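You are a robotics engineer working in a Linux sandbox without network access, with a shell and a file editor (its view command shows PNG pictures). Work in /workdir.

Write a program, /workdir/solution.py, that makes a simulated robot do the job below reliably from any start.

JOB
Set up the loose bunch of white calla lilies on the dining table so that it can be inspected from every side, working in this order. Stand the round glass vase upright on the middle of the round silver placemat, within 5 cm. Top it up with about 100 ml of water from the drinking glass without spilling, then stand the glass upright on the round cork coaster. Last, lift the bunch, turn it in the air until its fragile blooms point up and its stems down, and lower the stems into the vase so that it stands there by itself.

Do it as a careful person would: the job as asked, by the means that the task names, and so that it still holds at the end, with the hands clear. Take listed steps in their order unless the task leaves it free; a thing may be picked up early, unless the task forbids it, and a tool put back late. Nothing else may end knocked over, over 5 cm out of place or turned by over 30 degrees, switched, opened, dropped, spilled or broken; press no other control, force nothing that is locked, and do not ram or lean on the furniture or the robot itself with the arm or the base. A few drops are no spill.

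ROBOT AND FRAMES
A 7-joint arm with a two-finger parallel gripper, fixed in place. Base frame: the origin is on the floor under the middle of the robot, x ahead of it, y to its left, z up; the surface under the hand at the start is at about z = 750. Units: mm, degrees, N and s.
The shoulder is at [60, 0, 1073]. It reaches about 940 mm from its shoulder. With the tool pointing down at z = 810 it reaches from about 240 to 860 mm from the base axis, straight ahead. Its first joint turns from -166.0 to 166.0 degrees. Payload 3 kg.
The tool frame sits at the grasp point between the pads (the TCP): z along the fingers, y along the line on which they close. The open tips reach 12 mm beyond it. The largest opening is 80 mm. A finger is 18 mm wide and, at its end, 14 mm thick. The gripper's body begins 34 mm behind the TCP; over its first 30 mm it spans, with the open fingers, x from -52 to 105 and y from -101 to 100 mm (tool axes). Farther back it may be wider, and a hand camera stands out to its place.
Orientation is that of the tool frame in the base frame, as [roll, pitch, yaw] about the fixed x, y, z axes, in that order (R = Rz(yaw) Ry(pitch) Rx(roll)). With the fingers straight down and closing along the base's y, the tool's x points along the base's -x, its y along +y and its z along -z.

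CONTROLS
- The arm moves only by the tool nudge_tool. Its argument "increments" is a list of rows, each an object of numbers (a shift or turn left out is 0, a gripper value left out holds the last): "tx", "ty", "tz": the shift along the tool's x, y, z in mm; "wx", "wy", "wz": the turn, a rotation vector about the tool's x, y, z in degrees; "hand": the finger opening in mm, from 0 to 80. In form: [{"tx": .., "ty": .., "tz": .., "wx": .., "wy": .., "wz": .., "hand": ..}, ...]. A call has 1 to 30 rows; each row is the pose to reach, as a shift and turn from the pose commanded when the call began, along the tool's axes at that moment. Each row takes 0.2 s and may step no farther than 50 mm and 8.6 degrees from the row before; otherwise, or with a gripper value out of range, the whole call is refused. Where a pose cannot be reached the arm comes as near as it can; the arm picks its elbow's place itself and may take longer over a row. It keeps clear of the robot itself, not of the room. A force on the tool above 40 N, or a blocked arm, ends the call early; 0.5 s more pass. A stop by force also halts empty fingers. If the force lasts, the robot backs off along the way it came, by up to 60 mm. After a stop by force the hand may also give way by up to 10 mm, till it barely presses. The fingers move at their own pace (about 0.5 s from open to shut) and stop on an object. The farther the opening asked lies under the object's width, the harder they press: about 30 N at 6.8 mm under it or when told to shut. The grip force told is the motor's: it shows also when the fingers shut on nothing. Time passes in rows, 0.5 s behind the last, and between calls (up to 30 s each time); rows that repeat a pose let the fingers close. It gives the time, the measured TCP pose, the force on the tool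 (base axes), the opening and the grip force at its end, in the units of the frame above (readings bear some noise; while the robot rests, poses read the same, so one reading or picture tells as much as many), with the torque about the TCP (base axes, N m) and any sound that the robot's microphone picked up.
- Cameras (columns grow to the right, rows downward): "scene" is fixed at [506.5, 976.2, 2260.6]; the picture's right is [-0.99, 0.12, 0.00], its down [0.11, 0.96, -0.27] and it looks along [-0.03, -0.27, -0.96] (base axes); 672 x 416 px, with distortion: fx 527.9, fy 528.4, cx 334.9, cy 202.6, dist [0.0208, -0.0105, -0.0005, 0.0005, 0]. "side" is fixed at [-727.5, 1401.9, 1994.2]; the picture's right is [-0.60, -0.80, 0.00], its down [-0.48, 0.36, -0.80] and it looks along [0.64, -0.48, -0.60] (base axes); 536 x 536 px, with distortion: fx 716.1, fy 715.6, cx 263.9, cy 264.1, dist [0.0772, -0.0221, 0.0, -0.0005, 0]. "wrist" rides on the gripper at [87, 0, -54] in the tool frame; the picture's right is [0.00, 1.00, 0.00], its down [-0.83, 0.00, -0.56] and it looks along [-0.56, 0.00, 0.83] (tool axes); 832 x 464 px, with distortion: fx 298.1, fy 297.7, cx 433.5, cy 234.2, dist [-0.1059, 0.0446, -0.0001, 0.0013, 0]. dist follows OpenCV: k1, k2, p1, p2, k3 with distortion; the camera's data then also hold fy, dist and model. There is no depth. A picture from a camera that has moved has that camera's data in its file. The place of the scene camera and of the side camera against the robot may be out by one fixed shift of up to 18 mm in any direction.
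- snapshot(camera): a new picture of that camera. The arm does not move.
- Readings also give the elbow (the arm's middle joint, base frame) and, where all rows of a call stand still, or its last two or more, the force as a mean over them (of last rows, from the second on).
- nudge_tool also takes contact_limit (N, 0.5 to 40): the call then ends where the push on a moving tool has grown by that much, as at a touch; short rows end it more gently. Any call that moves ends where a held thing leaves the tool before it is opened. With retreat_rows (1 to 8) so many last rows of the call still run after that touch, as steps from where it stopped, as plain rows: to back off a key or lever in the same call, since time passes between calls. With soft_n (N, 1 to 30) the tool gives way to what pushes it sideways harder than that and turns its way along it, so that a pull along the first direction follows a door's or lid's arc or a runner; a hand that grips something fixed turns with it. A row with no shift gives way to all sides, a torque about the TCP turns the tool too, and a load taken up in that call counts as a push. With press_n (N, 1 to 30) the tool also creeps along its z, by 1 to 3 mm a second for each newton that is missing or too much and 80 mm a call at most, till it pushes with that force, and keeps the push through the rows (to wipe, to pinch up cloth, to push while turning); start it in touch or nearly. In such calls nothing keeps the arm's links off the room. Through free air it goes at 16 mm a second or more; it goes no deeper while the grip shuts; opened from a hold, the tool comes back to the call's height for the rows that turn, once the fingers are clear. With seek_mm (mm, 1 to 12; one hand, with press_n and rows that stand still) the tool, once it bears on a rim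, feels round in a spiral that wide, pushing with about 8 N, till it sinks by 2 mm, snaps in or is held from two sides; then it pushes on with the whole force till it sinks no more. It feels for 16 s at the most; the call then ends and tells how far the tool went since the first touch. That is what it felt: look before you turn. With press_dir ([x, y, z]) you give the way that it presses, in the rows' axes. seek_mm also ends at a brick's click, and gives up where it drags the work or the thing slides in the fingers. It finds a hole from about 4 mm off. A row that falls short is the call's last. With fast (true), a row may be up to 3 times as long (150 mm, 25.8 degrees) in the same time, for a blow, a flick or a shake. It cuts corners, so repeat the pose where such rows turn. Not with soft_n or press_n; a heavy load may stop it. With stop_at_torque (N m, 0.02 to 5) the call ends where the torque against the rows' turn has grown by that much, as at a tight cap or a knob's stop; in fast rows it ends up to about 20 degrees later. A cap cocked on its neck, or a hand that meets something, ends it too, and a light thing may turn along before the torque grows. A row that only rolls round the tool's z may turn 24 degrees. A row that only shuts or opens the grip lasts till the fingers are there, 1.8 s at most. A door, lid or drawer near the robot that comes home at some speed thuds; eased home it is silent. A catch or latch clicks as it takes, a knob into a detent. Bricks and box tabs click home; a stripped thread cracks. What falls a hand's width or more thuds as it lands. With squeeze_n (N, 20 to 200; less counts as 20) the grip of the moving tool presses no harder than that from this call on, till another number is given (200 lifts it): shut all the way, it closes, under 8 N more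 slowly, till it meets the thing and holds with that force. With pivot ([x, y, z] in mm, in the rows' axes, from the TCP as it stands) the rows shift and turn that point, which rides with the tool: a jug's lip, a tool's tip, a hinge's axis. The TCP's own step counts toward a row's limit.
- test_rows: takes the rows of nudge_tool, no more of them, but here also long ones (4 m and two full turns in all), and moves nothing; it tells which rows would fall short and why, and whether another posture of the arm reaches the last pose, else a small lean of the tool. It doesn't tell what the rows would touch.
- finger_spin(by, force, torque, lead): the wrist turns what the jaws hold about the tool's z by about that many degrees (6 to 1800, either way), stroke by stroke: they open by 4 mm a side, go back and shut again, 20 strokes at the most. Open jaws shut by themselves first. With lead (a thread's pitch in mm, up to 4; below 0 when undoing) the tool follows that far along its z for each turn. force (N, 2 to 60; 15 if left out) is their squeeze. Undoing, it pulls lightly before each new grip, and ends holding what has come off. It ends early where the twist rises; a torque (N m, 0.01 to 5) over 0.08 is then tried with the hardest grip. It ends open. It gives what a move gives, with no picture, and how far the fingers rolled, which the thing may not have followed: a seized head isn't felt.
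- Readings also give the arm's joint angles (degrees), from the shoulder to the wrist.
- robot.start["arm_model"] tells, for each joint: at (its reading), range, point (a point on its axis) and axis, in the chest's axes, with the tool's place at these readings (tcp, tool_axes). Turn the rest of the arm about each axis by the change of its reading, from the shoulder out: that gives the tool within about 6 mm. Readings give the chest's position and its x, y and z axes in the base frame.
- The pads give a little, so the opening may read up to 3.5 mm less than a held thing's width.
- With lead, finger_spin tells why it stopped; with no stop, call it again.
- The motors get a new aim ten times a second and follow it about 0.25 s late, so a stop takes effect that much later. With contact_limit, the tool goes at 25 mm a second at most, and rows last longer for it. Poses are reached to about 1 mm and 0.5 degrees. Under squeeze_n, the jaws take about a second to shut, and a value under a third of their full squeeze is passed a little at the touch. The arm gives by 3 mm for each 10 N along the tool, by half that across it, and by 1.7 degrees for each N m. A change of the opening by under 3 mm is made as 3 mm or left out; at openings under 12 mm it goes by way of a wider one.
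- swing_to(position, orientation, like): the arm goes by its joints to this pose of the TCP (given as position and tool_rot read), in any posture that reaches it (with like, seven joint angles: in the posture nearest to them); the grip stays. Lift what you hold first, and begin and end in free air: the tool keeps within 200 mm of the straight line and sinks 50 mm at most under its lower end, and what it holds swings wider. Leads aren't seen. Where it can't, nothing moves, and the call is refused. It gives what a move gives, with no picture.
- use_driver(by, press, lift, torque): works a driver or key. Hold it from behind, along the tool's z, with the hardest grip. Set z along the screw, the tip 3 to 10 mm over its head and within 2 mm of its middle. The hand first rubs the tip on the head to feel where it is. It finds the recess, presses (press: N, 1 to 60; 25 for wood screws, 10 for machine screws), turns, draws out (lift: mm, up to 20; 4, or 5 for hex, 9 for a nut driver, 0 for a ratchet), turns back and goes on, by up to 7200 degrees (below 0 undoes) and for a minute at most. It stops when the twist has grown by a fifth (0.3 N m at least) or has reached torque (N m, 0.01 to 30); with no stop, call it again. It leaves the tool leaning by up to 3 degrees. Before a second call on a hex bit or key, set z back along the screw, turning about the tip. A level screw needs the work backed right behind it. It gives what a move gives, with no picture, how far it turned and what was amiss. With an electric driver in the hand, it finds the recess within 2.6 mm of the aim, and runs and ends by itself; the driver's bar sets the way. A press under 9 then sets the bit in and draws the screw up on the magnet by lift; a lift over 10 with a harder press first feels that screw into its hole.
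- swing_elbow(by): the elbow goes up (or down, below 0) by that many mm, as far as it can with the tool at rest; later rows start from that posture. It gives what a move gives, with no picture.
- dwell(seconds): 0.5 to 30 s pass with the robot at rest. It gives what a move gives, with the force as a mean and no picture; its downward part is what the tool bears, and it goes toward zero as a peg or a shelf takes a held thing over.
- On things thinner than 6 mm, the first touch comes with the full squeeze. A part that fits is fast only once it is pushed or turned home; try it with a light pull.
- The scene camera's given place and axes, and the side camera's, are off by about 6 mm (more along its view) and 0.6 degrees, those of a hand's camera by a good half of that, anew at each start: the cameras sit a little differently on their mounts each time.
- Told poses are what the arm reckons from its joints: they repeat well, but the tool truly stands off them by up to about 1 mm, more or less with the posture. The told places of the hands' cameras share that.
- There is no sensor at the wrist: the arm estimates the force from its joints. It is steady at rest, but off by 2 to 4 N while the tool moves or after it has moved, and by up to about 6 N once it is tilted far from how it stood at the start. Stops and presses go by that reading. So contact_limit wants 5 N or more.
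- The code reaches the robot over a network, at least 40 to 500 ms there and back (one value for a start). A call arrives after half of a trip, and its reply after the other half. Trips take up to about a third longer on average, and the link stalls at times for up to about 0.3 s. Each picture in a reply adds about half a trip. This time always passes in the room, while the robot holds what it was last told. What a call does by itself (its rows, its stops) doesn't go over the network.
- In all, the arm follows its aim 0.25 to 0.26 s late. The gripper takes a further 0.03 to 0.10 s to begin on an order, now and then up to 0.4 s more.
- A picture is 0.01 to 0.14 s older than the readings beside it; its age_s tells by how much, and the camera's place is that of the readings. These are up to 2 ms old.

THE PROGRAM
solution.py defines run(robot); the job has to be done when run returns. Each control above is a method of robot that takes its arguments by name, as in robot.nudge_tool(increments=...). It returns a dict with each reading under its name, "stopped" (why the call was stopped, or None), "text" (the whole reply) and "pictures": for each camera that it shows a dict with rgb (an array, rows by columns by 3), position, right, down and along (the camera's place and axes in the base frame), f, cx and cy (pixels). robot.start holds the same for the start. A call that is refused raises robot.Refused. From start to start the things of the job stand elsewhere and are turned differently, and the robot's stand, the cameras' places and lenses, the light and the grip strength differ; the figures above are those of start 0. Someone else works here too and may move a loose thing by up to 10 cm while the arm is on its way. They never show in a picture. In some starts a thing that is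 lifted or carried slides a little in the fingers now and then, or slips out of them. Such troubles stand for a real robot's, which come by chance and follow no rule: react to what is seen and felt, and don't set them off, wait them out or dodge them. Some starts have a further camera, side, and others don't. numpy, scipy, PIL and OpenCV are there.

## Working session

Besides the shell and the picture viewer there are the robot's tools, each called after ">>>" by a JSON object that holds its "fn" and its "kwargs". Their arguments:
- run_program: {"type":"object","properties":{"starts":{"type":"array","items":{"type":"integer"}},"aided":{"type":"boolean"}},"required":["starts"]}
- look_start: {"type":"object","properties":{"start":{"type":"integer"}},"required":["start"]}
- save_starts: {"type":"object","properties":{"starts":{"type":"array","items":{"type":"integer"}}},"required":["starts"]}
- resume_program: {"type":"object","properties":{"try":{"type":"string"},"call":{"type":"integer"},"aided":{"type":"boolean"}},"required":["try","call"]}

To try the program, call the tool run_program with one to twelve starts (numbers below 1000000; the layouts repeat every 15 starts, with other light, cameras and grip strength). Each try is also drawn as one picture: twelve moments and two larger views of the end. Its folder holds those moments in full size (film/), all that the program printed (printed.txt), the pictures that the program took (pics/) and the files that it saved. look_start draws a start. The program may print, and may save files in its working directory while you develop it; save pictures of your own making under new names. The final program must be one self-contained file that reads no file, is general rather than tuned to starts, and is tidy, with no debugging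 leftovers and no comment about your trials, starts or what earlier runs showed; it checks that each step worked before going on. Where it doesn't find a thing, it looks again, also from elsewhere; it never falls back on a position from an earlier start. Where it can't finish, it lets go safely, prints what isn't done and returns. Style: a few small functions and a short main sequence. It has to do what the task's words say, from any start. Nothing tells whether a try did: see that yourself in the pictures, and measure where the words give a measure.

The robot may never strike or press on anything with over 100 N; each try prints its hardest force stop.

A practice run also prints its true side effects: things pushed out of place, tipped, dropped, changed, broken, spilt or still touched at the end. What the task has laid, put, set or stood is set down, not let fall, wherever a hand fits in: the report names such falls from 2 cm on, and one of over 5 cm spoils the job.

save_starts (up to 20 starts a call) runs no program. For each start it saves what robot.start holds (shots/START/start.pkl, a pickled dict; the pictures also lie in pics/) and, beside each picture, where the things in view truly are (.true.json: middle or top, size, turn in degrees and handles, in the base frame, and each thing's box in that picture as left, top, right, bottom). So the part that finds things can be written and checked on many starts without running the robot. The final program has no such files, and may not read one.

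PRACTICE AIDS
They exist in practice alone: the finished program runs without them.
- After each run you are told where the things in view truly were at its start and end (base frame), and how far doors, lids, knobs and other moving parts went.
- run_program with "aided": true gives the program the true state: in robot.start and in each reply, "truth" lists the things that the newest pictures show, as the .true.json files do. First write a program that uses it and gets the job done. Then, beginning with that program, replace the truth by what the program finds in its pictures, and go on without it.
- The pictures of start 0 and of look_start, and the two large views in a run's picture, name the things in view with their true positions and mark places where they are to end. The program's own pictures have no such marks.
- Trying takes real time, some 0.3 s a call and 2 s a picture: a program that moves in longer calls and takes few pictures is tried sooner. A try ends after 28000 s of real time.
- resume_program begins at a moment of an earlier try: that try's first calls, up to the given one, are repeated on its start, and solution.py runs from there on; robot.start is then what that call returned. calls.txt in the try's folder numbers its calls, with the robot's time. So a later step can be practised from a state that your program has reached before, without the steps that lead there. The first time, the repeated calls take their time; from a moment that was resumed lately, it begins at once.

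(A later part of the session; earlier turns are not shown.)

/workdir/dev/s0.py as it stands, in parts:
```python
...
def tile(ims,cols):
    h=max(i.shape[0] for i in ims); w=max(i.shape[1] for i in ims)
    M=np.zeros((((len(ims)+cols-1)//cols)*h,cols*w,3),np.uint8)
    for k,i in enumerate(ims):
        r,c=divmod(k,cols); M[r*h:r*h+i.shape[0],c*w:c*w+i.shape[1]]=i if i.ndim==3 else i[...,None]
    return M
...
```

>>> {"fn": "run_program", "kwargs": {"starts": [3,4,6,9,11]}}

```text
start 3: the program ran to its end; ended at 460 s after 310 calls; force stops 0; side effects: none; picture: runs/034_start3/film.png
truly, at the start (base frame, mm): glass vase middle [310.0, 500.0, 805.0], turned -90.0 degrees; round placemat middle [616.0, 484.0, 751.0], turned -90.0 degrees; drinking glass middle [257.0, 369.0, 805.0], turned -83.0 degrees; cork coaster middle [107.0, 312.0, 753.0], turned 43.0 degrees; calla lily bunch middle [399.0, 842.0, 903.0], turned -90.0 degrees; glass vase top [310.0, 500.0, 757.0], turned -90.0 degrees
truly, at the end (base frame, mm): glass vase middle [610.0, 448.0, 806.0], turned -116.0 degrees; round placemat middle [616.0, 484.0, 751.0], turned -90.0 degrees; drinking glass middle [106.0, 312.0, 811.0], turned -77.0 degrees; cork coaster middle [107.0, 312.0, 753.0], turned 43.0 degrees; calla lily bunch middle [613.0, 458.0, 912.0], turned -105.0 degrees; glass vase top [610.0, 448.0, 759.0], turned -116.0 degrees; pen middle [-20.0, 535.0, 755.0], turned 12.0 degrees; mobile phone middle [-50.0, 425.0, 754.0], turned -159.0 degrees; dial middle [-40.0, 310.0, 798.0], turned to 0.0 degrees (shut 0.0, open 355.0); kitchen timer middle [-40.0, 310.0, 767.0], turned 180.0 degrees; notebook middle [-40.0, 680.0, 756.0], turned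 -170.0 degrees; water jug middle [-270.0, 370.0, 855.0], turned 110.0 degrees
truly, parts that move: dial turns from 0 (shut) to 355 (open) degrees: 0 at the start, 0 to 0 on the way, 0 at the end; escape key slides from 0 (shut) to 2 (open) mm: -0 at the start, -0 to -0 on the way, -0 at the end; grave key slides from 0 (shut) to 2 (open) mm: -0 at the start, -0 to -0 on the way, -0 at the end; dim key slides from 0 (shut) to 2 (open) mm: -0 at the start, -0 to -0 on the way, -0 at the end; 1 key slides from 0 (shut) to 2 (open) mm: -0 at the start, -0 to -0 on the way, -0 at the end; tab key slides from 0 (shut) to 2 (open) mm: -0 at the start, -0 to -0 on the way, -0 at the end; bright key slides from 0 (shut) to 2 (open) mm: -0 at the start, -0 to -0 on the way, -0 at the end; 2 key slides from 0 (shut) to 2 (open) mm: -0 at the start, -0 to -0 on the way, -0 at the end
Trying again: something is in the way of the glass.
Trying again: something is in the way of the glass.
Done; 126 ml went into the vase.
water [270, 145] slip {'vase': '21mm 11°', 'glass': '0mm 0°', 'bunch': '6mm 7°'} pics 114

start 4: the program ran to its end; ended at 342 s after 238 calls; force stops 0; side effects: none; picture: runs/034_start4/film.png
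truly, at the start (base frame, mm): glass vase middle [210.0, 500.0, 805.0], turned -90.0 degrees; round placemat middle [516.0, 484.0, 751.0], turned -90.0 degrees; drinking glass middle [199.0, 349.0, 805.0], turned -82.0 degrees; cork coaster middle [33.0, 465.0, 753.0], turned -82.0 degrees; calla lily bunch middle [299.0, 842.0, 903.0], turned -90.0 degrees; glass vase top [210.0, 500.0, 757.0], turned -90.0 degrees; dial middle [-140.0, 310.0, 798.0], turned to 0.0 degrees (shut 0.0, open 355.0); kitchen timer middle [-140.0, 310.0, 767.0], turned 180.0 degrees; mobile phone middle [-150.0, 425.0, 754.0], turned -159.0 degrees; pen middle [-120.0, 535.0, 755.0], turned 12.0 degrees
truly, at the end (base frame, mm): glass vase middle [526.0, 462.0, 806.0], turned -119.0 degrees; round placemat middle [516.0, 484.0, 751.0], turned -90.0 degrees; drinking glass middle [31.0, 466.0, 811.0], turned -82.0 degrees; cork coaster middle [33.0, 465.0, 753.0], turned -82.0 degrees; calla lily bunch middle [516.0, 471.0, 912.0], turned -56.0 degrees; glass vase top [526.0, 462.0, 759.0], turned -119.0 degrees; dial middle [-140.0, 310.0, 798.0], turned to 0.0 degrees (shut 0.0, open 355.0); kitchen timer middle [-140.0, 310.0, 767.0], turned 180.0 degrees; mobile phone middle [-150.0, 425.0, 754.0], turned -159.0 degrees; pen middle [-120.0, 535.0, 755.0], turned 12.0 degrees
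truly, parts that move: dial turns from 0 (shut) to 355 (open) degrees: 0 at the start, 0 to 0 on the way, 0 at the end; grave key slides from 0 (shut) to 2 (open) mm: -0 at the start, -0 to -0 on the way, -0 at the end; 1 key slides from 0 (shut) to 2 (open) mm: -0 at the start, -0 to -0 on the way, -0 at the end; tab key slides from 0 (shut) to 2 (open) mm: -0 at the start, -0 to -0 on the way, -0 at the end; 2 key slides from 0 (shut) to 2 (open) mm: -0 at the start, -0 to -0 on the way, -0 at the end; caps lock key slides from 0 (shut) to 2 (open) mm: -0 at the start, -0 to -0 on the way, -0 at the end; Q key slides from 0 (shut) to 2 (open) mm: -0 at the start, -0 to -0 on the way, -0 at the end; escape key slides from 0 (shut) to 2 (open) mm: -0 at the start, -0 to -0 on the way, -0 at the end
Done; 98 ml went into the vase.
water [153, 55] slip {'vase': '0mm 0°', 'glass': '0mm 0°', 'bunch': '1mm 0°'} pics 100

start 6: the program ran to its end; ended at 378 s after 242 calls; force stops 0; side effects: none; picture: runs/034_start6/film.png
truly, at the start (base frame, mm): glass vase middle [260.0, 500.0, 805.0], turned -90.0 degrees; round placemat middle [566.0, 484.0, 751.0], turned -90.0 degrees; drinking glass middle [264.0, 275.0, 805.0], turned -96.0 degrees; cork coaster middle [119.0, 475.0, 753.0], turned 91.0 degrees; calla lily bunch middle [349.0, 842.0, 903.0], turned -90.0 degrees; glass vase top [260.0, 500.0, 757.0], turned -90.0 degrees
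truly, at the end (base frame, mm): glass vase middle [580.0, 462.0, 806.0], turned -117.0 degrees; round placemat middle [566.0, 484.0, 751.0], turned -90.0 degrees; drinking glass middle [123.0, 478.0, 811.0], turned -97.0 degrees; cork coaster middle [119.0, 475.0, 753.0], turned 91.0 degrees; calla lily bunch middle [573.0, 472.0, 911.0], turned -66.0 degrees
truly, parts that move: laptop lid turns from 0 (shut) to 105 (open) degrees: 101.5 at the start, 101.5 to 101.5 on the way, 101.5 at the end; dial turns from 0 (shut) to 355 (open) degrees: 0 at the start, 0 to 0 on the way, 0 at the end; escape key slides from 0 (shut) to 2 (open) mm: -0 at the start, -0 to -0 on the way, -0 at the end; grave key slides from 0 (shut) to 2 (open) mm: -0 at the start, -0 to -0 on the way, -0 at the end; tab key slides from 0 (shut) to 2 (open) mm: -0 at the start, -0 to -0 on the way, -0 at the end; caps lock key slides from 0 (shut) to 2 (open) mm: -0 at the start, -0 to -0 on the way, -0 at the end; Q key slides from 0 (shut) to 2 (open) mm: -0 at the start, -0 to -0 on the way, -0 at the end; left shift key slides from 0 (shut) to 2 (open) mm: -0 at the start, -0 to -0 on the way, -0 at the end
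Done; 93 ml went into the vase.
water [147, 54] slip {'vase': '0mm 0°', 'glass': '0mm 0°', 'bunch': '6mm 1°'} pics 100

start 9: the program ran to its end; ended at 646 s after 372 calls; force stops 0; side effects: water glass tipped; spilled 142 ml or g; water glass was dropped, not set down; something was spilt; drinking glass was let fall 51 cm into its place; picture: runs/034_start9/film.png
truly, at the start (base frame, mm): glass vase middle [260.0, 500.0, 805.0], turned -90.0 degrees; round placemat middle [566.0, 484.0, 751.0], turned -90.0 degrees; drinking glass middle [259.0, 362.0, 805.0], turned -43.0 degrees; cork coaster middle [84.0, 404.0, 753.0], turned -136.0 degrees; calla lily bunch middle [349.0, 842.0, 903.0], turned -90.0 degrees; glass vase top [260.0, 500.0, 757.0], turned -90.0 degrees; dial middle [-90.0, 310.0, 798.0], turned to 0.0 degrees (shut 0.0, open 355.0); water jug middle [-320.0, 370.0, 855.0], turned 110.0 degrees; mobile phone middle [-100.0, 425.0, 754.0], turned -159.0 degrees; pen middle [-70.0, 535.0, 755.0], turned 12.0 degrees; kitchen timer middle [-90.0, 310.0, 767.0], turned 180.0 degrees; notebook middle [-90.0, 680.0, 756.0], turned -170.0 degrees
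truly, at the end (base frame, mm): glass vase middle [578.0, 463.0, 806.0], turned -116.0 degrees; round placemat middle [566.0, 484.0, 751.0], turned -90.0 degrees; drinking glass middle [808.0, 237.0, 485.0], turned 145.0 degrees; cork coaster middle [84.0, 404.0, 753.0], turned -136.0 degrees; calla lily bunch middle [349.0, 842.0, 903.0], turned -90.0 degrees; glass vase top [578.0, 463.0, 759.0], turned -116.0 degrees; dial middle [-90.0, 310.0, 798.0], turned to 0.0 degrees (shut 0.0, open 355.0); kitchen timer middle [-90.0, 310.0, 767.0], turned 180.0 degrees; mobile phone middle [-100.0, 425.0, 754.0], turned -159.0 degrees; pen middle [-70.0, 535.0, 755.0], turned 12.0 degrees
truly, parts that move: dial turns from 0 (shut) to 355 (open) degrees: 0 at the start, 0 to 0 on the way, 0 at the end; escape key slides from 0 (shut) to 2 (open) mm: -0 at the start, -0 to -0 on the way, -0 at the end; grave key slides from 0 (shut) to 2 (open) mm: -0 at the start, -0 to -0 on the way, -0 at the end; dim key slides from 0 (shut) to 2 (open) mm: -0 at the start, -0 to -0 on the way, -0 at the end; 1 key slides from 0 (shut) to 2 (open) mm: -0 at the start, -0 to -0 on the way, -0 at the end; tab key slides from 0 (shut) to 2 (open) mm: -0 at the start, -0 to -0 on the way, -0 at the end; bright key slides from 0 (shut) to 2 (open) mm: -0 at the start, -0 to -0 on the way, -0 at the end; 2 key slides from 0 (shut) to 2 (open) mm: -0 at the start, -0 to -0 on the way, -0 at the end
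Trying again: the hand fell short.
Trying again: the glass is not to be seen standing anywhere.
Trying again: the glass is no longer where it was.
Trying again: the glass is no longer where it was.
Trying again: the glass is not to be seen standing anywhere.
Trying again: the glass is no longer where it was.
Trying again: the glass is no longer where it was.
Trying again: the glass is no longer where it was.
Trying again: the glass is not to be seen standing anywhere.
Trying again: the glass is not to be seen standing anywhere.
Trying again: the glass is not to be seen standing anywhere.
Not done: top up the vase, stand the glass on the coaster, stand the bunch in the vase
water [154] slip {'vase': '0mm 0°', 'glass': '282mm 29°'} pics 138

start 11: the program ran to its end; ended at 514 s after 362 calls; force stops 0; side effects: none; picture: runs/034_start11/film.png
truly, at the start (base frame, mm): glass vase middle [310.0, 500.0, 805.0], turned -90.0 degrees; round placemat middle [616.0, 484.0, 751.0], turned -90.0 degrees; drinking glass middle [356.0, 308.0, 805.0], turned 96.0 degrees; cork coaster middle [170.0, 303.0, 753.0], turned 86.0 degrees; calla lily bunch middle [399.0, 842.0, 903.0], turned -90.0 degrees; glass vase top [310.0, 500.0, 757.0], turned -90.0 degrees
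truly, at the end (base frame, mm): glass vase middle [628.0, 463.0, 806.0], turned -114.0 degrees; round placemat middle [616.0, 484.0, 751.0], turned -90.0 degrees; drinking glass middle [172.0, 302.0, 811.0], turned 106.0 degrees; cork coaster middle [170.0, 303.0, 753.0], turned 86.0 degrees; calla lily bunch middle [366.0, 829.0, 865.0], turned -84.0 degrees; glass vase top [628.0, 463.0, 759.0], turned -114.0 degrees; dial middle [-40.0, 310.0, 798.0], turned to 0.0 degrees (shut 0.0, open 355.0); kitchen timer middle [-40.0, 310.0, 767.0], turned 180.0 degrees; mobile phone middle [-50.0, 425.0, 754.0], turned -159.0 degrees; pen middle [-20.0, 535.0, 755.0], turned 12.0 degrees
truly, parts that move: dial turns from 0 (shut) to 355 (open) degrees: 0 at the start, 0 to 0 on the way, 0 at the end; escape key slides from 0 (shut) to 2 (open) mm: -0 at the start, -0 to -0 on the way, -0 at the end; grave key slides from 0 (shut) to 2 (open) mm: -0 at the start, -0 to -0 on the way, -0 at the end; dim key slides from 0 (shut) to 2 (open) mm: -0 at the start, -0 to -0 on the way, -0 at the end; 1 key slides from 0 (shut) to 2 (open) mm: -0 at the start, -0 to -0 on the way, -0 at the end; tab key slides from 0 (shut) to 2 (open) mm: -0 at the start, -0 to -0 on the way, -0 at the end; bright key slides from 0 (shut) to 2 (open) mm: -0 at the start, -0 to -0 on the way, -0 at the end; 2 key slides from 0 (shut) to 2 (open) mm: -0 at the start, -0 to -0 on the way, -0 at the end
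Trying again: the hand fell short.
Trying again: there is no clear way.
Trying again: there is no clear way.
Trying again: there is no clear way.
Trying again: there is no clear way.
Trying again: there is no place to look from.
Trying again: there is no place to look from.
Trying again: there is no place to look from.
Trying again: there is no place to look from.
Trying again: there is no place to look from.
Not done: stand the bunch in the vase
water [153, 43] slip {'vase': '0mm 0°', 'glass': '4mm 6°', 'bunch': '14mm 31°'} pics 148
```

```bash
cd /workdir; grep -v "locate\|refine" runs/034_start9/trace.txt | cut -c1-170 | head -70
```

```text
swing off [-20.   0.  20.   0.  -1.   0.   0.]
survey t 11.9 pic 7 ma [568. 486. 750.] co [ 88. 405. 750.] va [263. 501. 750.] gl [261. 362. 750.] cpu 4
survey t 21.6 pic 10 bu [350. 830. 750.] cpu 3
travel t 27.8 best 19.9 az 68 grip [  0.   0. 105.] [ 92.  -7. -23. 134.  -4.  53.   3.]
  again pic 12 va [263. 501. 750.]
  again pic 13 va [262. 501. 750.]
  again pic 14 va [262. 502. 750.]
   held vase pic 15 0.85 tcp in thing [  2.    0.9 103.5] dip 89.5 tilt 0.3 low 2
   held vase pic 16 0.87 tcp in thing [  1.5   1.1 103.5] dip 90.0 tilt 0.2 low 17
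   held vase pic 17 0.87 tcp in thing [  2.    0.8 103. ] dip 89.5 tilt 0.6 low 21
   held vase pic 18 0.86 tcp in thing [  2.    1.2 103. ] dip 90.0 tilt 0.3 low 19
   held vase pic 19 0.86 tcp in thing [  1.    0.6 103.5] dip 89.5 tilt 0.4 low 20
   held vase pic 20 0.87 tcp in thing [  1.5   0.6 103.5] dip 89.5 tilt 0.4 low 19
   held vase pic 21 0.89 tcp in thing [  2.    1.  103.5] dip 90.0 tilt 0.2 low 20
   held vase pic 22 0.86 tcp in thing [  2.    1.5 103. ] dip 90.0 tilt 0.1 low 20
   held vase pic 23 0.82 tcp in thing [  1.5   1.4 104. ] dip 90.0 tilt 0.1 low 19
put_down t 69.2 az 42 off [-0.7  0.3  0.3] [-0.9, -1.1, 3.2]
survey t 83.3 pic 25 ma [568. 486. 750.] co [ 85. 408. 750.] va [580. 464. 752.] gl [259. 364. 750.] cpu 1
survey t 90.6 pic 27 bu [349. 830. 750.] cpu 1
travel t 104.2 best 13.4 az 150 grip [-5.  0. 56.] [ 14.   9.  11. 130.  54. 101.  34.]
  again pic 28 gl [259. 364. 750.]
  again pic 29 gl [260. 363. 750.]
  again pic 30 gl [260. 363. 750.]
   held glass pic 31 0.49 tcp in thing [-4.9  0.8 57.6] dip 12.7 tilt 0.6 low -1
   held glass pic 32 0.50 tcp in thing [-4.6  0.8 57.2] dip 11.8 tilt 0.5 low 27
   held glass pic 33 0.51 tcp in thing [-4.9  0.8 57.5] dip 12.5 tilt 0.7 low 27
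   level 59.0 pic 33
   held glass pic 34 0.52 tcp in thing [-5.   0.7 57.5] dip 12.6 tilt 0.8 low 19
   level 59.0 pic 34
water 153.7094665872226
  best_of 19.4 cpu 0
   held glass pic 35 0.36 tcp in thing [-14.2   0.5  33.7] dip 0.5 tilt 11.5 low 48
   held glass pic 36 0.66 tcp in thing [-32.1   2.1  35.7] dip -7.4 tilt 10.4 low 22
   held glass pic 37 0.67 tcp in thing [-56.   -1.3  35.4] dip -7.2 tilt 10.3 low 30
   held glass pic 38 0.62 tcp in thing [-63.6  -1.6  35.8] dip -7.0 tilt 10.1 low 32
   held glass pic 39 0.60 tcp in thing [-54.4  -5.7  35.8] dip -7.2 tilt 10.0 low 35
   held glass pic 40 0.62 tcp in thing [-82.6  -3.1  36.2] dip -7.4 tilt 10.2 low 30
   held glass pic 41 0.63 tcp in thing [-117.4  -26.3   34.8] dip -6.2 tilt 9.4 low 31
   held glass pic 42 0.61 tcp in thing [-96.8 -29.5  35. ] dip -6.4 tilt 9.5 low 37
   held glass pic 43 0.61 tcp in thing [-87.7 -23.4  36.4] dip -8.5 tilt 11.3 low 32
   held glass pic 44 0.69 tcp in thing [-114.5  -27.7   37.7] dip -9.1 tilt 12.1 low 28
   held glass pic 45 0.68 tcp in thing [-128.6  -32.8   43.5] dip -14.4 tilt 17.5 low 49
   held glass pic 46 0.62 tcp in thing [-149.9  -23.4   44.8] dip -15.4 tilt 18.5 low 94
  again pic 47 va [580. 463. 752.]
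   held glass pic 48 0.66 tcp in thing [-177.4  -15.3   44.8] dip -16.4 tilt 24.1 low 103
   held glass pic 49 0.34 tcp in thing [-203.9  -18.3   41.9] dip -13.7 tilt 45.7 low 96
   held glass pic 50 0.76 tcp in thing [-230.1    3.1   45.4] dip -16.0 tilt 69.7 low 103
   held glass pic 51 0.75 tcp in thing [-264.1   -0.4   45.3] dip -15.8 tilt 72.2 low 104
   held glass pic 52 0.76 tcp in thing [-286.7    2.6   45.4] dip -16.0 tilt 72.7 low 115
swing off [ 6. -0. -6. -0.  1.  1. -0.]
swing off [ 12.  -0. -12.  -0.   0.   0.   0.]
swing off [-6. -0.  6. -0.  0.  0. -1.]
swing off [-7.  0.  8. -0. -0.  0. -0.]
swing off [-7. -0.  7.  0. -0. -0.  0.]
survey t 276.6 pic 68 ma [570. 486. 750.] co [ 88. 408. 750.] va [580. 463. 752.] gl [930. 119. 750.] cpu 5
survey t 285.7 pic 70 bu [349. 828. 750.] cpu 1
travel t 302.4 best 12.2 az 45 grip [-5.  0. 56.] [ 30.  48. -45.  88. 127.  66.  63.]
  again pic 71 gl [930. 119. 750.]
survey t 347.6 pic 78 ma [569. 485. 750.] co [ 90. 406. 750.] va [581. 464. 752.] gl [178. 361. 750.] cpu 4
survey t 357.2 pic 80 bu [347. 830. 750.] cpu 1
travel t 369.1 best 13.7 az 165 grip [-5.  0. 56.] [ 47.   8. -13. 131.  51. 107.  31.]
  again pic 81 gl [178. 361. 750.]
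swing off [-8. -0.  8.  0.  0. -0. -1.]
survey t 429.6 pic 95 ma [566. 486. 750.] co [ 88. 407. 750.] va [581. 464. 752.] gl [109. 395. 756.] cpu 2
survey t 437.1 pic 97 bu [347. 828. 750.] cpu 1
swing off [-8.  0.  8.  0.  0. -0. -0.]
swing off [-13.   0.  13.   0.  -0.  -0.   0.]
swing off [-18.   0.  18.  -0.  -0.  -0.   0.]
travel t 450.2 best 13.6 az 165 grip [-5.  0. 56.] [ 47.   2.  -3. 137.  58. 100.  34.]
  again pic 98 gl [109. 395. 756.]
```

View /workdir/runs/034_start9/film.png

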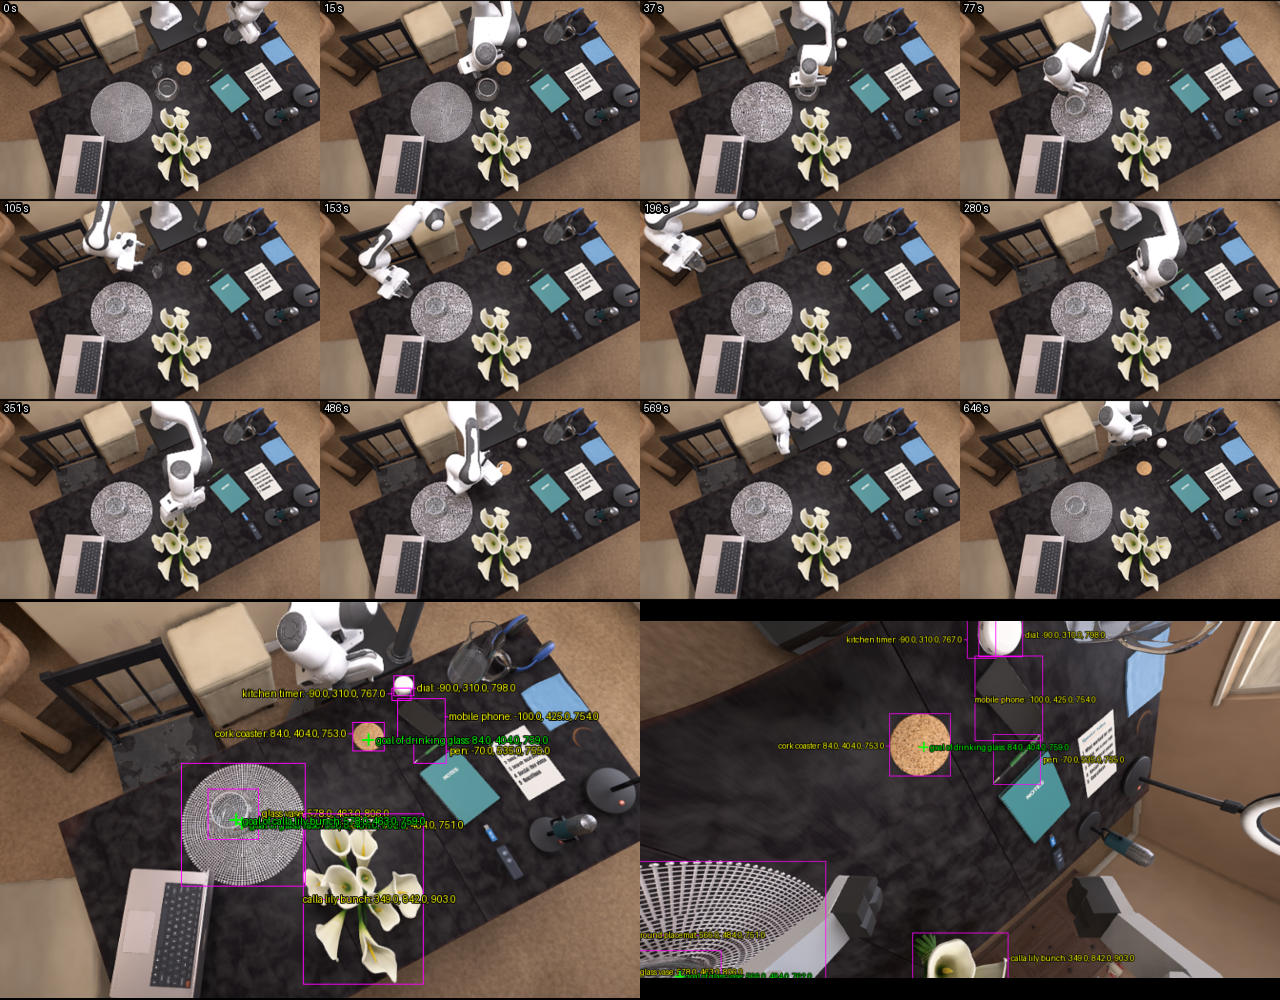

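```bash
cd /workdir; cat dev/data.py; ls runs/034_start9/pics | head -5; ls runs/
```

```text
exec(open('/workdir/dev/s0.py').read())
import sys,time
NAMES = {'mat': 'round placemat', 'coaster': 'cork coaster', 'vase': 'glass vase', 'glass': 'drinking glass', 'bunch': 'calla lily bunch'}
def dataset(pattern):
    out=[]
    for f in sorted(sum([glob.glob('/workdir/runs/'+p) for p in pattern.split()],[])):
        c='/tmp/cache2_'+os.path.basename(f)+'.pkl'
        if not os.path.exists(c):
            L=pickle.load(open(f+'/log.pkl','rb')); F=sorted(g for g in glob.glob(f+'/pics/*.png') if not os.path.basename(g).startswith('000'))
            if len(L)!=len(F): print('skip',f); continue
            m=np.median([mount_error(load(g)) for g,e in [(g,e) for g,e in zip(F,L) if e['camera']=='wrist' and e['gap']>79][:5]],0); tint={}
            for g,e in zip(F,L):
                if e['camera'] not in tint: tint[e['camera']]=tint_of(load(g))
                e.update(file=g,mount=m,tint=tint[e['camera']],run=os.path.basename(f),tool=frame(e['p'],Rotation.from_euler('xyz',e['rot'],degrees=True).as_matrix()))
            pickle.dump(L,open(c,'wb'))
        out+=pickle.load(open(c,'rb'))
    return out
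def view_of(e): return View(load(e['file']),e['tint'],e['mount'] if e['camera']=='wrist' else None)
def shot(i):
    S=pickle.load(open(f'/workdir/shots/{i}/start.pkl','rb')); T={}
    for c in ('scene','side','wrist'):
        f=f'/workdir/shots/{i}/pics/000_{c}.true.json'
        for t in json.load(open(f))['things'] if os.path.exists(f) else ():
            if 'centre' in t: T[t['name']]=t
    P={k:frame(np.r_[T[n]['centre'][:2],TABLE],spin(2,T[n]['yaw'])) for k,n in NAMES.items()}; P['bunch']=P['bunch']@frame([13,-1,0])
    return S,P
def err(A,B):
    d=spot(A)-spot(B); return '%.0f,%.0f'%(d[0],d[1])
000_scene.json
000_scene.png
000_side.json
000_side.png
000_wrist.json
002_start0
003_start12
003_start14
004_start12
004_start5
005_start8
006_start12
007_start5
008_start12
009_start8
010_start7
011_start7
012_start5
013_start5
014_start1
015_start1
016_start1
017_start5
018_start1
019_start1
020_start1
021_start0
021_start12
021_start14
021_start5
022_start0
023_start0
024_start0
025_start0
026_start0
027_start0
028_start0
029_start1
029_start10
029_start12
029_start13
029_start14
029_start2
030_start12
031_start0
032_start16
032_start20
032_start27
032_start29
034_start11
034_start3
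034_start4
034_start6
034_start9
```

```bash
cd /workdir; cat dev/s0.py; cat > dev/pics.py <<'E'
import sys,glob,cv2,numpy as np,os
run=sys.argv[1]; ks=[int(k) for k in sys.argv[2].split(',')]; cols=int(sys.argv[3]) if len(sys.argv)>3 else 2; sc=float(sys.argv[4]) if len(sys.argv)>4 else .75
F=sorted(g for g in glob.glob('/workdir/runs/'+run+'/pics/*.png') if not os.path.basename(g).startswith('000'))
ims=[]
for k in ks:
    im=cv2.imread(F[k-1]); im=cv2.resize(im,(int(832*sc),int(464*sc)),interpolation=cv2.INTER_AREA); cv2.putText(im,str(k),(5,20),0,.7,(0,255,255),2); ims.append(im)
while len(ims)%cols: ims.append(0*ims[0])
cv2.imwrite('/workdir/pics/tile.png',np.vstack([np.hstack(ims[i:i+cols]) for i in range(0,len(ims),cols)]))
E
python3 dev/pics.py 034_start9 34,35,36,37,46,50
```

```text
import glob
for f in sorted(glob.glob('/workdir/src/[a-y]_*.py')): exec(open(f).read())
warnings.simplefilter('ignore')
D=np.load('/workdir/dev/D3.npy').astype('f'); org=np.array([-300,-250,-60.])
def sdf(P): return ndimage.map_coordinates(D,((P-org)/2).reshape(-1,3).T,order=1,mode='nearest').reshape(P.shape[:-1])
def tile(ims,cols):
    h=max(i.shape[0] for i in ims); w=max(i.shape[1] for i in ims)
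    M=np.zeros((((len(ims)+cols-1)//cols)*h,cols*w,3),np.uint8)
    for k,i in enumerate(ims):
        r,c=divmod(k,cols); M[r*h:r*h+i.shape[0],c*w:c*w+i.shape[1]]=i if i.ndim==3 else i[...,None]
    return M
import json,pickle,os
def load(f):
    d=json.load(open(f[:-4]+'.json')); d['rgb']=cv2.imread(f)[...,::-1].copy(); return d
def run_views(folder):
    L=pickle.load(open(folder+'/log.pkl','rb')); F=sorted(f for f in glob.glob(folder+'/pics/*.png') if not os.path.basename(f).startswith('000'))
    assert len(L)==len(F),(len(L),len(F))
    P=[load(f) for f in F]; errs=[mount_error(p) for p,e in zip(P,L) if e['camera']=='wrist' and e['gap']>79][:5]; m=np.median(errs,0)
    for f,p,e in zip(F,P,L):
        e['file']=f; e['view']=View(p,m if e['camera']=='wrist' else (0,0,0)); e['tool']=frame(e['p'],Rotation.from_euler('xyz',e['rot'],degrees=True).as_matrix()); e['picture']=p
    return L
def true_of(e,name):
    t=e['truth'][name]; T=frame(np.r_[t['centre'][:2],TABLE if name not in('vase','glass') else t['foot_top_z'][0]],spin(2,t['yaw']))
    return T@frame([13,-1,0]) if name=='bunch' else T
def draw(im,view,P,col,closed=False,s=1):
    uv=view.project(P)*s
    if (uv>-3000).all(): cv2.polylines(im,[np.int32(uv*8)],closed,col,1,cv2.LINE_AA,3)
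```

View /workdir/pics/tile.png

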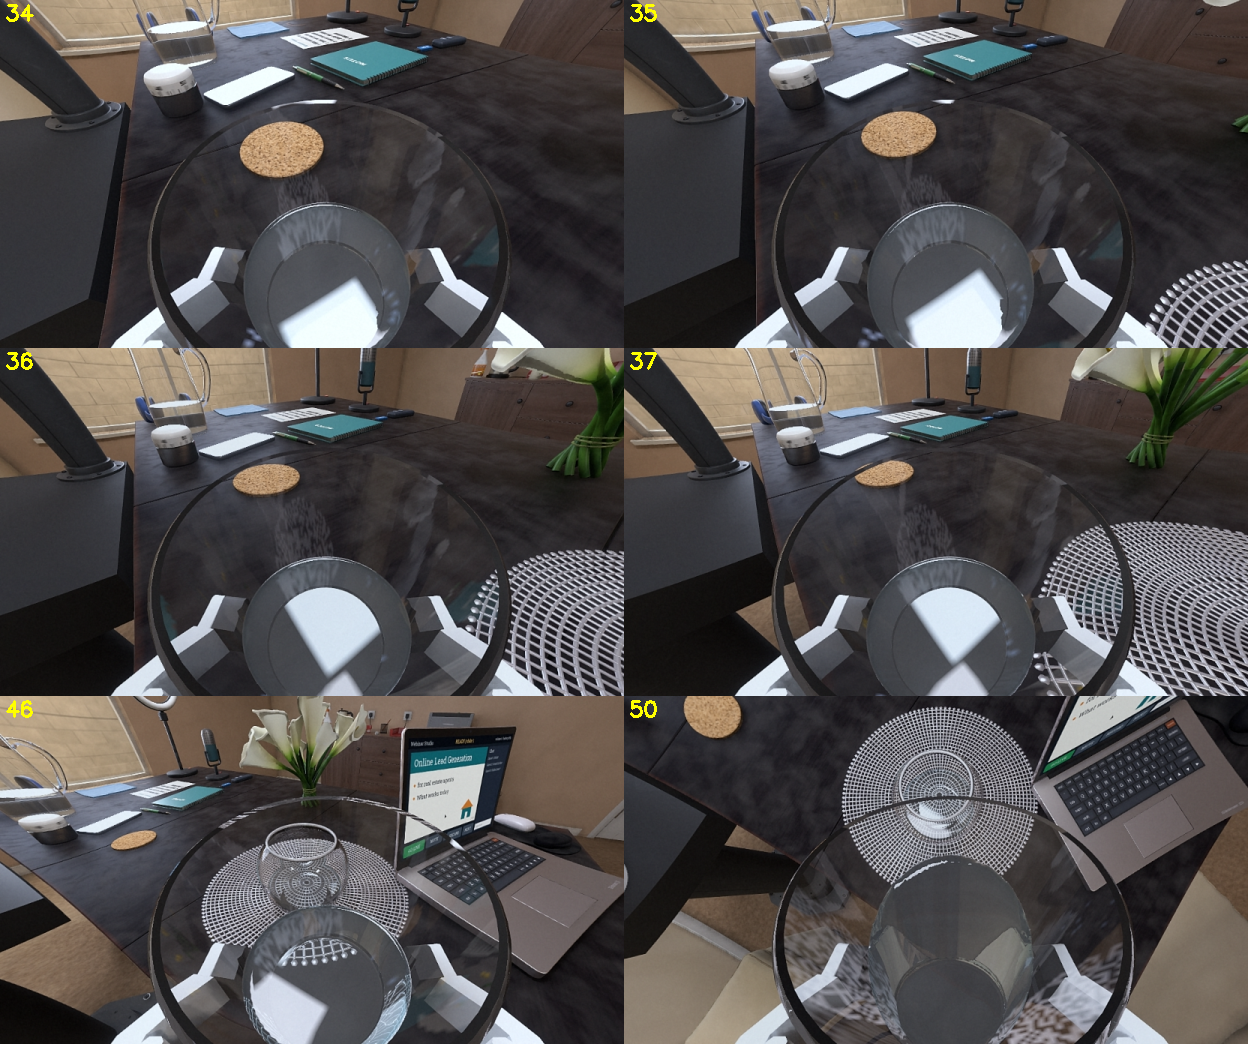

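```bash
cd /workdir; grep -v "locate\|refine\|swing off" runs/034_start3/trace.txt | cut -c1-150 | head -90
```

```text
survey t 6.4 pic 7 ma [614. 482. 750.] co [106. 312. 750.] va [310. 498. 750.] gl [255. 367. 750.] cpu 4
survey t 15.2 pic 10 bu [400. 829. 750.] cpu 3
travel t 21.6 best 21.5 az 63 grip [  0.   0. 105.] [ 70.  -4.  -6. 130.  -1.  53.  31.]
  again pic 12 va [311. 499. 750.]
  again pic 13 va [312. 499. 750.]
  again pic 14 va [313. 501. 750.]
   held vase pic 15 0.78 tcp in thing [  2.6  -0.6 102. ] dip 89.0 tilt 0.9 low 3
   held vase pic 16 0.82 tcp in thing [  3.   -1.9 102. ] dip 89.5 tilt 0.5 low 19
   held vase pic 17 0.78 tcp in thing [  2.1  -1.4 102. ] dip 89.0 tilt 1.1 low 20
   held vase pic 18 0.75 tcp in thing [  1.8  -1.  101.6] dip 88.5 tilt 1.7 low 21
   held vase pic 19 0.79 tcp in thing [  2.4  -1.  101.5] dip 89.0 tilt 1.1 low 22
   held vase pic 20 0.48 tcp in thing [-1.000e-01 -1.700e+00  1.081e+02] dip 85.0 tilt 4.8 low 15
   held vase pic 21 0.51 tcp in thing [ -4.1  -1.2 108.2] dip 85.0 tilt 9.1 low 23
   held vase pic 22 0.46 tcp in thing [ -7.9  -3.8 110.7] dip 84.0 tilt 0.4 low 18
   held vase pic 23 0.44 tcp in thing [-12.1  -5.3 116.9] dip 80.0 tilt 3.6 low 16
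put_down t 58.3 az 39 off [ 0.7  0.1 -1.9] [-1.2, -0.7, -4.6]
survey t 71.5 pic 25 ma [619. 486. 750.] co [112. 314. 750.] va [615. 448. 752.] gl [259. 369. 750.] cpu 1
survey t 77.5 pic 27 bu [399. 829. 750.] cpu 1
travel t 90.7 best 13.1 az 150 grip [-5.  0. 56.] [ 19.   9.   7. 129.  55. 102.  35.]
  again pic 28 gl [259. 369. 750.]
  again pic 29 gl [259. 369. 750.]
  again pic 30 gl [258. 369. 750.]
   held glass pic 31 0.61 tcp in thing [-4.5  0.8 57.3] dip 12.3 tilt 0.6 low -1
   held glass pic 32 0.63 tcp in thing [-13.4   0.8  32.7] dip -1.6 tilt 13.5 low 49
   held glass pic 33 0.66 tcp in thing [-14.7   1.1  33.8] dip -2.8 tilt 12.9 low 39
   held glass pic 34 0.73 tcp in thing [-19.3  -4.3  39.5] dip -8.2 tilt 11.2 low 21
   level 93.5 pic 34
   held glass pic 35 0.73 tcp in thing [-19.9  -4.6  39.6] dip -8.7 tilt 11.6 low 26
   level 94.0 pic 35
water 270.46770168490906
  best_of 19.3 cpu 0
   held glass pic 36 0.69 tcp in thing [-27.2  -7.5  40.1] dip -8.7 tilt 11.5 low 32
   held glass pic 37 0.71 tcp in thing [-60.7  -7.   39.4] dip -8.2 tilt 11.4 low 28
   held glass pic 38 0.70 tcp in thing [-45.4  -4.4  39.6] dip -8.2 tilt 10.8 low 37
   held glass pic 39 0.70 tcp in thing [-61.6  -9.6  38.2] dip -7.0 tilt 10.2 low 34
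   held glass pic 40 0.66 tcp in thing [-42.6  -6.5  37.8] dip -6.5 tilt 9.7 low 39
   held glass pic 41 0.65 tcp in thing [-66.6 -10.3  37.4] dip -6.4 tilt 9.2 low 30
   held glass pic 42 0.64 tcp in thing [-87.7  -8.3  37.4] dip -6.4 tilt 9.7 low 30
   held glass pic 43 0.64 tcp in thing [-115.4  -21.6   37.7] dip -6.4 tilt 9.2 low 30
   held glass pic 44 0.65 tcp in thing [-98.1 -26.2  37.3] dip -6.5 tilt 9.3 low 42
   held glass pic 45 0.65 tcp in thing [-106.8  -24.5   37. ] dip -5.9 tilt 9.1 low 36
   held glass pic 46 0.70 tcp in thing [-134.1  -27.3   37.2] dip -6.0 tilt 8.9 low 31
   held glass pic 47 0.68 tcp in thing [-155.4  -29.7   37.1] dip -6.2 tilt 9.4 low 29
   held glass pic 48 0.67 tcp in thing [-127.   -25.3   37.8] dip -6.5 tilt 9.6 low 36
   held glass pic 49 0.69 tcp in thing [-102.9  -29.9   39.4] dip -8.0 tilt 10.7 low 34
   held glass pic 50 0.70 tcp in thing [-126.9  -31.2   39.6] dip -8.2 tilt 11.2 low 29
   held glass pic 51 0.72 tcp in thing [-143.4  -21.4   39.5] dip -8.3 tilt 11.4 low 30
   held glass pic 52 0.74 tcp in thing [-156.7  -23.3   40.4] dip -8.8 tilt 11.9 low 29
STOP glass 160.9 stopped in row 27: the force on the tool changed by as much as was asked; the commanded po [401. 316. 809.] [-3.0, 1.2, 5.7]
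STOP glass 162.4 stopped in row 4: the force on the tool changed by as much as was asked; the commanded pos [400. 316. 809.] [-3.1, 1.5, 6.1]
survey t 178.6 pic 54 ma [620. 486. 750.] co [111. 315. 750.] va [615. 448. 752.] gl [334. 339. 750.] cpu 1
survey t 184.5 pic 56 bu [398. 830. 750.] cpu 1
  best_of 11.2 cpu 1
  best_of 8.8 cpu 1
travel t 197.1 best 13.1 az 150 grip [-5.  0. 56.] [ 40.  19. -23. 116.  54. 113.  32.]
  again pic 57 gl [334. 339. 750.]
  again pic 58 gl [334. 339. 750.]
  again pic 59 gl [334. 339. 750.]
   held glass pic 60 0.63 tcp in thing [-4.8  0.4 56.8] dip 12.1 tilt 0.2 low -1
   held glass pic 61 0.60 tcp in thing [-5.   0.8 56.6] dip 12.3 tilt 0.5 low 27
   held glass pic 62 0.64 tcp in thing [-11.1  -4.2  32.2] dip -0.3 tilt 12.3 low 51
   level 26.5 pic 62
STOP glass 217.2 stopped in row 5: the force on the tool changed by as much as was asked; the commanded pos [343. 339. 808.] [-4.4, 1.7, 1.8]
STOP glass 218.5 stopped in row 3: the force on the tool changed by as much as was asked; the commanded pos [342. 338. 808.] [-3.5, 2.1, 4.7]
STOP glass 219.9 stopped in row 4: the force on the tool changed by as much as was asked; the commanded pos [342. 338. 808.] [-3.5, 0.9, 4.9]
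survey t 235.3 pic 64 ma [612. 483. 750.] co [105. 312. 750.] va [611. 447. 752.] gl [332. 342. 750.] cpu 1
survey t 240.2 pic 66 bu [398. 829. 750.] cpu 1
travel t 248.8 best 13.4 az 135 grip [-5.  0. 56.] [ 35.   9. -20. 130.  61. 102.  34.]
  again pic 67 gl [332. 342. 750.]
  again pic 68 gl [333. 343. 750.]
  again pic 69 gl [334. 343. 750.]
   held glass pic 70 0.63 tcp in thing [-5.5  0.9 56.3] dip 12.3 tilt 0.3 low -1
   held glass pic 71 0.64 tcp in thing [-5.3  0.6 56.3] dip 12.2 tilt 0.2 low 28
   held glass pic 72 0.64 tcp in thing [-5.5  0.8 56.3] dip 12.3 tilt 0.3 low 27
   level 56.0 pic 72
   held glass pic 73 0.63 tcp in thing [-5.8  0.6 56.3] dip 12.3 tilt 0.7 low 20
   level 56.5 pic 73
water 144.89232924637017
  best_of 21.6 cpu 0
   held glass pic 74 0.64 tcp in thing [-5.3  0.8 56.3] dip 12.3 tilt 0.3 low 28
   held glass pic 75 0.65 tcp in thing [-5.5  0.6 56.4] dip 12.7 tilt 1.0 low 28
   held glass pic 76 0.62 tcp in thing [-5.4  0.5 56.2] dip 12.3 tilt 0.2 low 29
   held glass pic 77 0.64 tcp in thing [-5.5  0.6 56.8] dip 12.5 tilt 0.4 low 29
   held glass pic 78 0.59 tcp in thing [ 3.8 -0.4 34.6] dip -3.2 tilt 15.3 low 53
   held glass pic 79 0.70 tcp in thing [ 6.8 -1.6 42.4] dip -10.9 tilt 13.7 low 28
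STOP glass 282.4 stopped in row 6: the force on the tool changed by as much as was asked; the commanded pos [ 96. 319. 813.] [-2.8, 0.1, 4.3]
STOP glass 283.9 stopped in row 4: the force on the tool changed by as much as was asked; the commanded pos [ 97. 319. 813.] [-2.4, 1.2, 3.0]
put_down t 283.9 az 150 off [-3.2  1.  14.9] [-2.4, 1.2, 3.0]
survey t 299.7 pic 81 ma [614. 484. 750.] co [108. 312. 750.] va [611. 448. 752.] gl [ 88. 323. 756.] cpu 1
survey t 305.9 pic 83 bu [398. 828. 750.] cpu 1
```

```bash
cd /workdir; grep -v "locate\|refine\|swing off" runs/034_start11/trace.txt | cut -c1-150 | sed -n '18,110p'
```

```text
survey t 77.0 pic 27 bu [398. 830. 750.] cpu 1
travel t 85.7 best 9.7 az 165 grip [-5.  0. 56.] [ 17.  28.   3. 100.  40. 120.  32.]
  again pic 28 gl [358. 307. 750.]
  again pic 29 gl [357. 307. 750.]
  again pic 30 gl [355. 308. 750.]
   held glass pic 31 0.60 tcp in thing [-5.5  0.  56.2] dip 12.7 tilt 0.4 low -1
   held glass pic 32 0.55 tcp in thing [-5.6 -0.1 56.1] dip 12.8 tilt 0.9 low 28
   held glass pic 33 0.50 tcp in thing [-6.1  0.1 56.1] dip 11.9 tilt 0.1 low 28
   level 59.0 pic 33
   held glass pic 34 0.55 tcp in thing [-5.9 -0.2 56.4] dip 12.7 tilt 0.3 low 20
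   level 58.5 pic 34
water 152.9053755701893
  best_of 19.5 cpu 0
   held glass pic 35 0.53 tcp in thing [-6.  -0.1 56.1] dip 11.7 tilt 0.2 low 28
   held glass pic 36 0.48 tcp in thing [-5.3 -0.1 55.9] dip 12.4 tilt 0.4 low 28
   held glass pic 37 0.52 tcp in thing [-5.7 -0.5 55.9] dip 12.5 tilt 0.4 low 29
   held glass pic 38 0.58 tcp in thing [-5.5 -0.6 56.2] dip 12.5 tilt 0.5 low 29
   held glass pic 39 0.61 tcp in thing [-5.2 -0.5 56.1] dip 12.3 tilt 0.2 low 30
   held glass pic 40 0.57 tcp in thing [-5.5 -0.7 56. ] dip 12.6 tilt 0.8 low 30
   held glass pic 41 0.50 tcp in thing [-5.  -0.7 56.3] dip 12.3 tilt 0.3 low 30
   held glass pic 42 0.54 tcp in thing [-5.8 -0.9 56.3] dip 13.0 tilt 1.3 low 62
   held glass pic 43 0.61 tcp in thing [-5.7 -0.8 56.3] dip 12.7 tilt 0.5 low 95
  again pic 44 va [629. 466. 752.]
   held glass pic 45 0.47 tcp in thing [-5.2 -1.2 56. ] dip 12.3 tilt 23.8 low 118
   held glass pic 46 0.54 tcp in thing [-5.6 -1.1 55.4] dip 12.5 tilt 48.3 low 110
   held glass pic 47 0.47 tcp in thing [-6.3 -1.4 54.9] dip 17.9 tilt 62.5 low 125
   held glass pic 48 0.55 tcp in thing [-5.9 -1.7 54. ] dip 17.6 tilt 73.1 low 138
   held glass pic 49 0.50 tcp in thing [-9.8 -1.7 54.1] dip 18.6 tilt 71.7 low 133
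   held glass pic 50 0.46 tcp in thing [-9.6 -1.8 55.4] dip 18.2 tilt 0.3 low 94
   held glass pic 51 0.40 tcp in thing [-9.  -1.8 54.9] dip 17.6 tilt 0.4 low 61
   held glass pic 52 0.40 tcp in thing [-9.9 -2.  54.5] dip 18.4 tilt 0.8 low 29
   held glass pic 53 0.41 tcp in thing [-9.3 -1.7 55. ] dip 18.1 tilt 0.2 low 29
   held glass pic 54 0.50 tcp in thing [-9.3 -1.6 55. ] dip 18.1 tilt 0.4 low 28
   held glass pic 55 0.51 tcp in thing [-9.6 -1.3 54.8] dip 18.3 tilt 0.1 low 28
   held glass pic 56 0.40 tcp in thing [-9.8 -1.3 55. ] dip 18.1 tilt 0.3 low 28
   held glass pic 57 0.38 tcp in thing [-9.5 -0.8 54.9] dip 18.6 tilt 1.1 low 27
   held glass pic 58 0.46 tcp in thing [-10.5  -0.9  55.6] dip 17.8 tilt 0.6 low 27
   held glass pic 59 0.46 tcp in thing [-9.8 -0.2 54.7] dip 17.6 tilt 0.6 low 27
   held glass pic 60 0.46 tcp in thing [-12.5  -0.8  55.4] dip 21.7 tilt 4.0 low 27
   level 19.0 pic 60
   held glass pic 61 0.49 tcp in thing [-9.7 -0.4 54.8] dip 18.2 tilt 2.9 low 20
   level 23.5 pic 61
   held glass pic 62 0.46 tcp in thing [-10.1  -0.6  55. ] dip 18.0 tilt 0.3 low 38
   level 22.5 pic 62
water 43.079974889100065
  best_of 12.1 cpu 0
   held glass pic 63 0.49 tcp in thing [-9.8 -0.7 54.4] dip 18.3 tilt 1.2 low 27
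   held glass pic 64 0.51 tcp in thing [-10.   -0.5  54.9] dip 17.8 tilt 0.3 low 29
   held glass pic 65 0.58 tcp in thing [-9.9 -0.3 54.7] dip 17.7 tilt 0.1 low 28
   held glass pic 66 0.53 tcp in thing [-9.4 -0.6 54.6] dip 17.8 tilt 0.3 low 30
   held glass pic 67 0.51 tcp in thing [-9.  -0.2 54.5] dip 16.9 tilt 0.5 low 30
put_down t 194.6 az 180 off [-0.5  0.1 -0.6] [1.3, -0.1, 5.3]
survey t 208.9 pic 69 ma [612. 487. 750.] co [171. 302. 750.] va [626. 466. 752.] gl [169. 300. 756.] cpu 1
survey t 222.8 pic 72 bu [397. 829. 750.] cpu 3
travel t 231.8 best 7.4 az -90 grip [ 47.  40. 122.] [ 59.   9.  -8. 119. 132.  47.  60.]
  again pic 73 bu [396. 830. 750.]
  again pic 74 bu [395. 830. 750.]
  again pic 75 bu [396. 830. 750.]
  again pic 76 bu [394. 829. 750.]
  again pic 77 bu [396. 828. 750.]
   held bunch pic 78 0.90 tcp in thing [ 34.4  32.4 118.7] dip -17.3 tilt 3.4 low 1
  best_of 4.3 cpu 0
   held bunch pic 79 0.88 tcp in thing [ 34.4  32.9 119. ] dip -17.3 tilt 3.2 low 20
   held bunch pic 80 0.87 tcp in thing [ 33.4  31.8 118.7] dip -17.7 tilt 3.7 low 80
   held bunch pic 81 0.87 tcp in thing [ 33.6  32.7 119.8] dip -17.3 tilt 3.2 low 137
   held bunch pic 82 0.85 tcp in thing [ 33.2  32.7 118.8] dip -17.3 tilt 3.3 low 138
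   held bunch pic 83 0.79 tcp in thing [ 36.8  37.2 124. ] dip -20.5 tilt 6.8 low 132
   held bunch pic 84 0.78 tcp in thing [ 33.3  34.6 123.1] dip -20.5 tilt 3.3 low 140
   held bunch pic 85 0.81 tcp in thing [ 42.2  41.7 126.1] dip -20.5 tilt 3.2 low 136
   held bunch pic 86 0.85 tcp in thing [ 44.1  42.3 125.7] dip -21.9 tilt 4.2 low 109
STOP bunch 275.8 stopped in row 3: the force on the tool changed by as much as was asked; the commanded pos [653. 399. 987.] [4.0, 0.3, -3.8]
   held bunch pic 87 0.97 tcp in thing [ 46.1  41.  121.2] dip -27.0 tilt 10.6 low 139
   held bunch pic 88 0.97 tcp in thing [ 44.   39.2 120.5] dip -27.5 tilt 10.1 low 147
   held bunch pic 89 0.91 tcp in thing [ 44.1  45.7 118.2] dip -44.1 tilt 26.8 low 143
   held bunch pic 90 0.91 tcp in thing [ 42.7  45.6 118.3] dip -45.0 tilt 28.0 low 164
   held bunch pic 91 0.91 tcp in thing [ 43.2  45.5 118.6] dip -44.6 tilt 27.7 low 164
   held bunch pic 92 0.91 tcp in thing [ 41.9  44.7 118.2] dip -45.0 tilt 28.2 low 164
   held bunch pic 93 0.91 tcp in thing [ 41.4  44.  118.6] dip -45.4 tilt 28.6 low 164
   held bunch pic 94 0.92 tcp in thing [ 42.9  44.9 118.1] dip -45.4 tilt 28.4 low 163
   held bunch pic 95 0.92 tcp in thing [ 42.   44.4 117.8] dip -45.4 tilt 28.7 low 164
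   held bunch pic 96 0.92 tcp in thing [ 40.6  42.9 118.1] dip -45.9 tilt 29.1 low 165
   held bunch pic 97 0.92 tcp in thing [ 42.3  43.7 118.1] dip -45.4 tilt 28.5 low 125
   held bunch pic 98 0.94 tcp in thing [ 42.4  42.  118.7] dip -46.7 tilt 29.9 low 86
survey t 337.2 pic 100 ma [615. 489. 750.] co [175. 303. 750.] va [631. 467. 752.] gl [172. 301. 756.] cpu 1
survey t 366.1 pic 108 bu [374. 877. 750.] cpu 14
survey t 375.4 pic 111 ma [616. 490. 750.] co [173. 304. 750.] va [628. 467. 752.] gl [173. 303. 756.] cpu 1
survey t 400.1 pic 118 bu [364. 818. 750.] cpu 13
survey t 411.5 pic 121 ma [615. 490. 750.] co [174. 303. 750.] va [628. 466. 752.] gl [172. 301. 756.] cpu 1
survey t 452.0 pic 130 bu [ 172. -122.  750.] cpu 18
survey t 464.4 pic 133 ma [614. 486. 750.] co [168. 301. 750.] va [626. 465. 752.] gl [169. 301. 756.] cpu 1
survey t 477.1 pic 136 bu [ -35. -361.  750.] cpu 5
survey t 488.9 pic 139 ma [616. 486. 750.] co [173. 302. 750.] va [629. 467. 752.] gl [173. 303. 756.] cpu 1
survey t 493.4 pic 141 ma [617. 488. 750.] co [174. 303. 750.] va [629. 467. 752.] gl [172. 301. 756.] cpu 1
```

```bash
cd /workdir; python3 dev/pics.py 034_start11 78,81,83,86,87,89
```

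```text
(no output)
```

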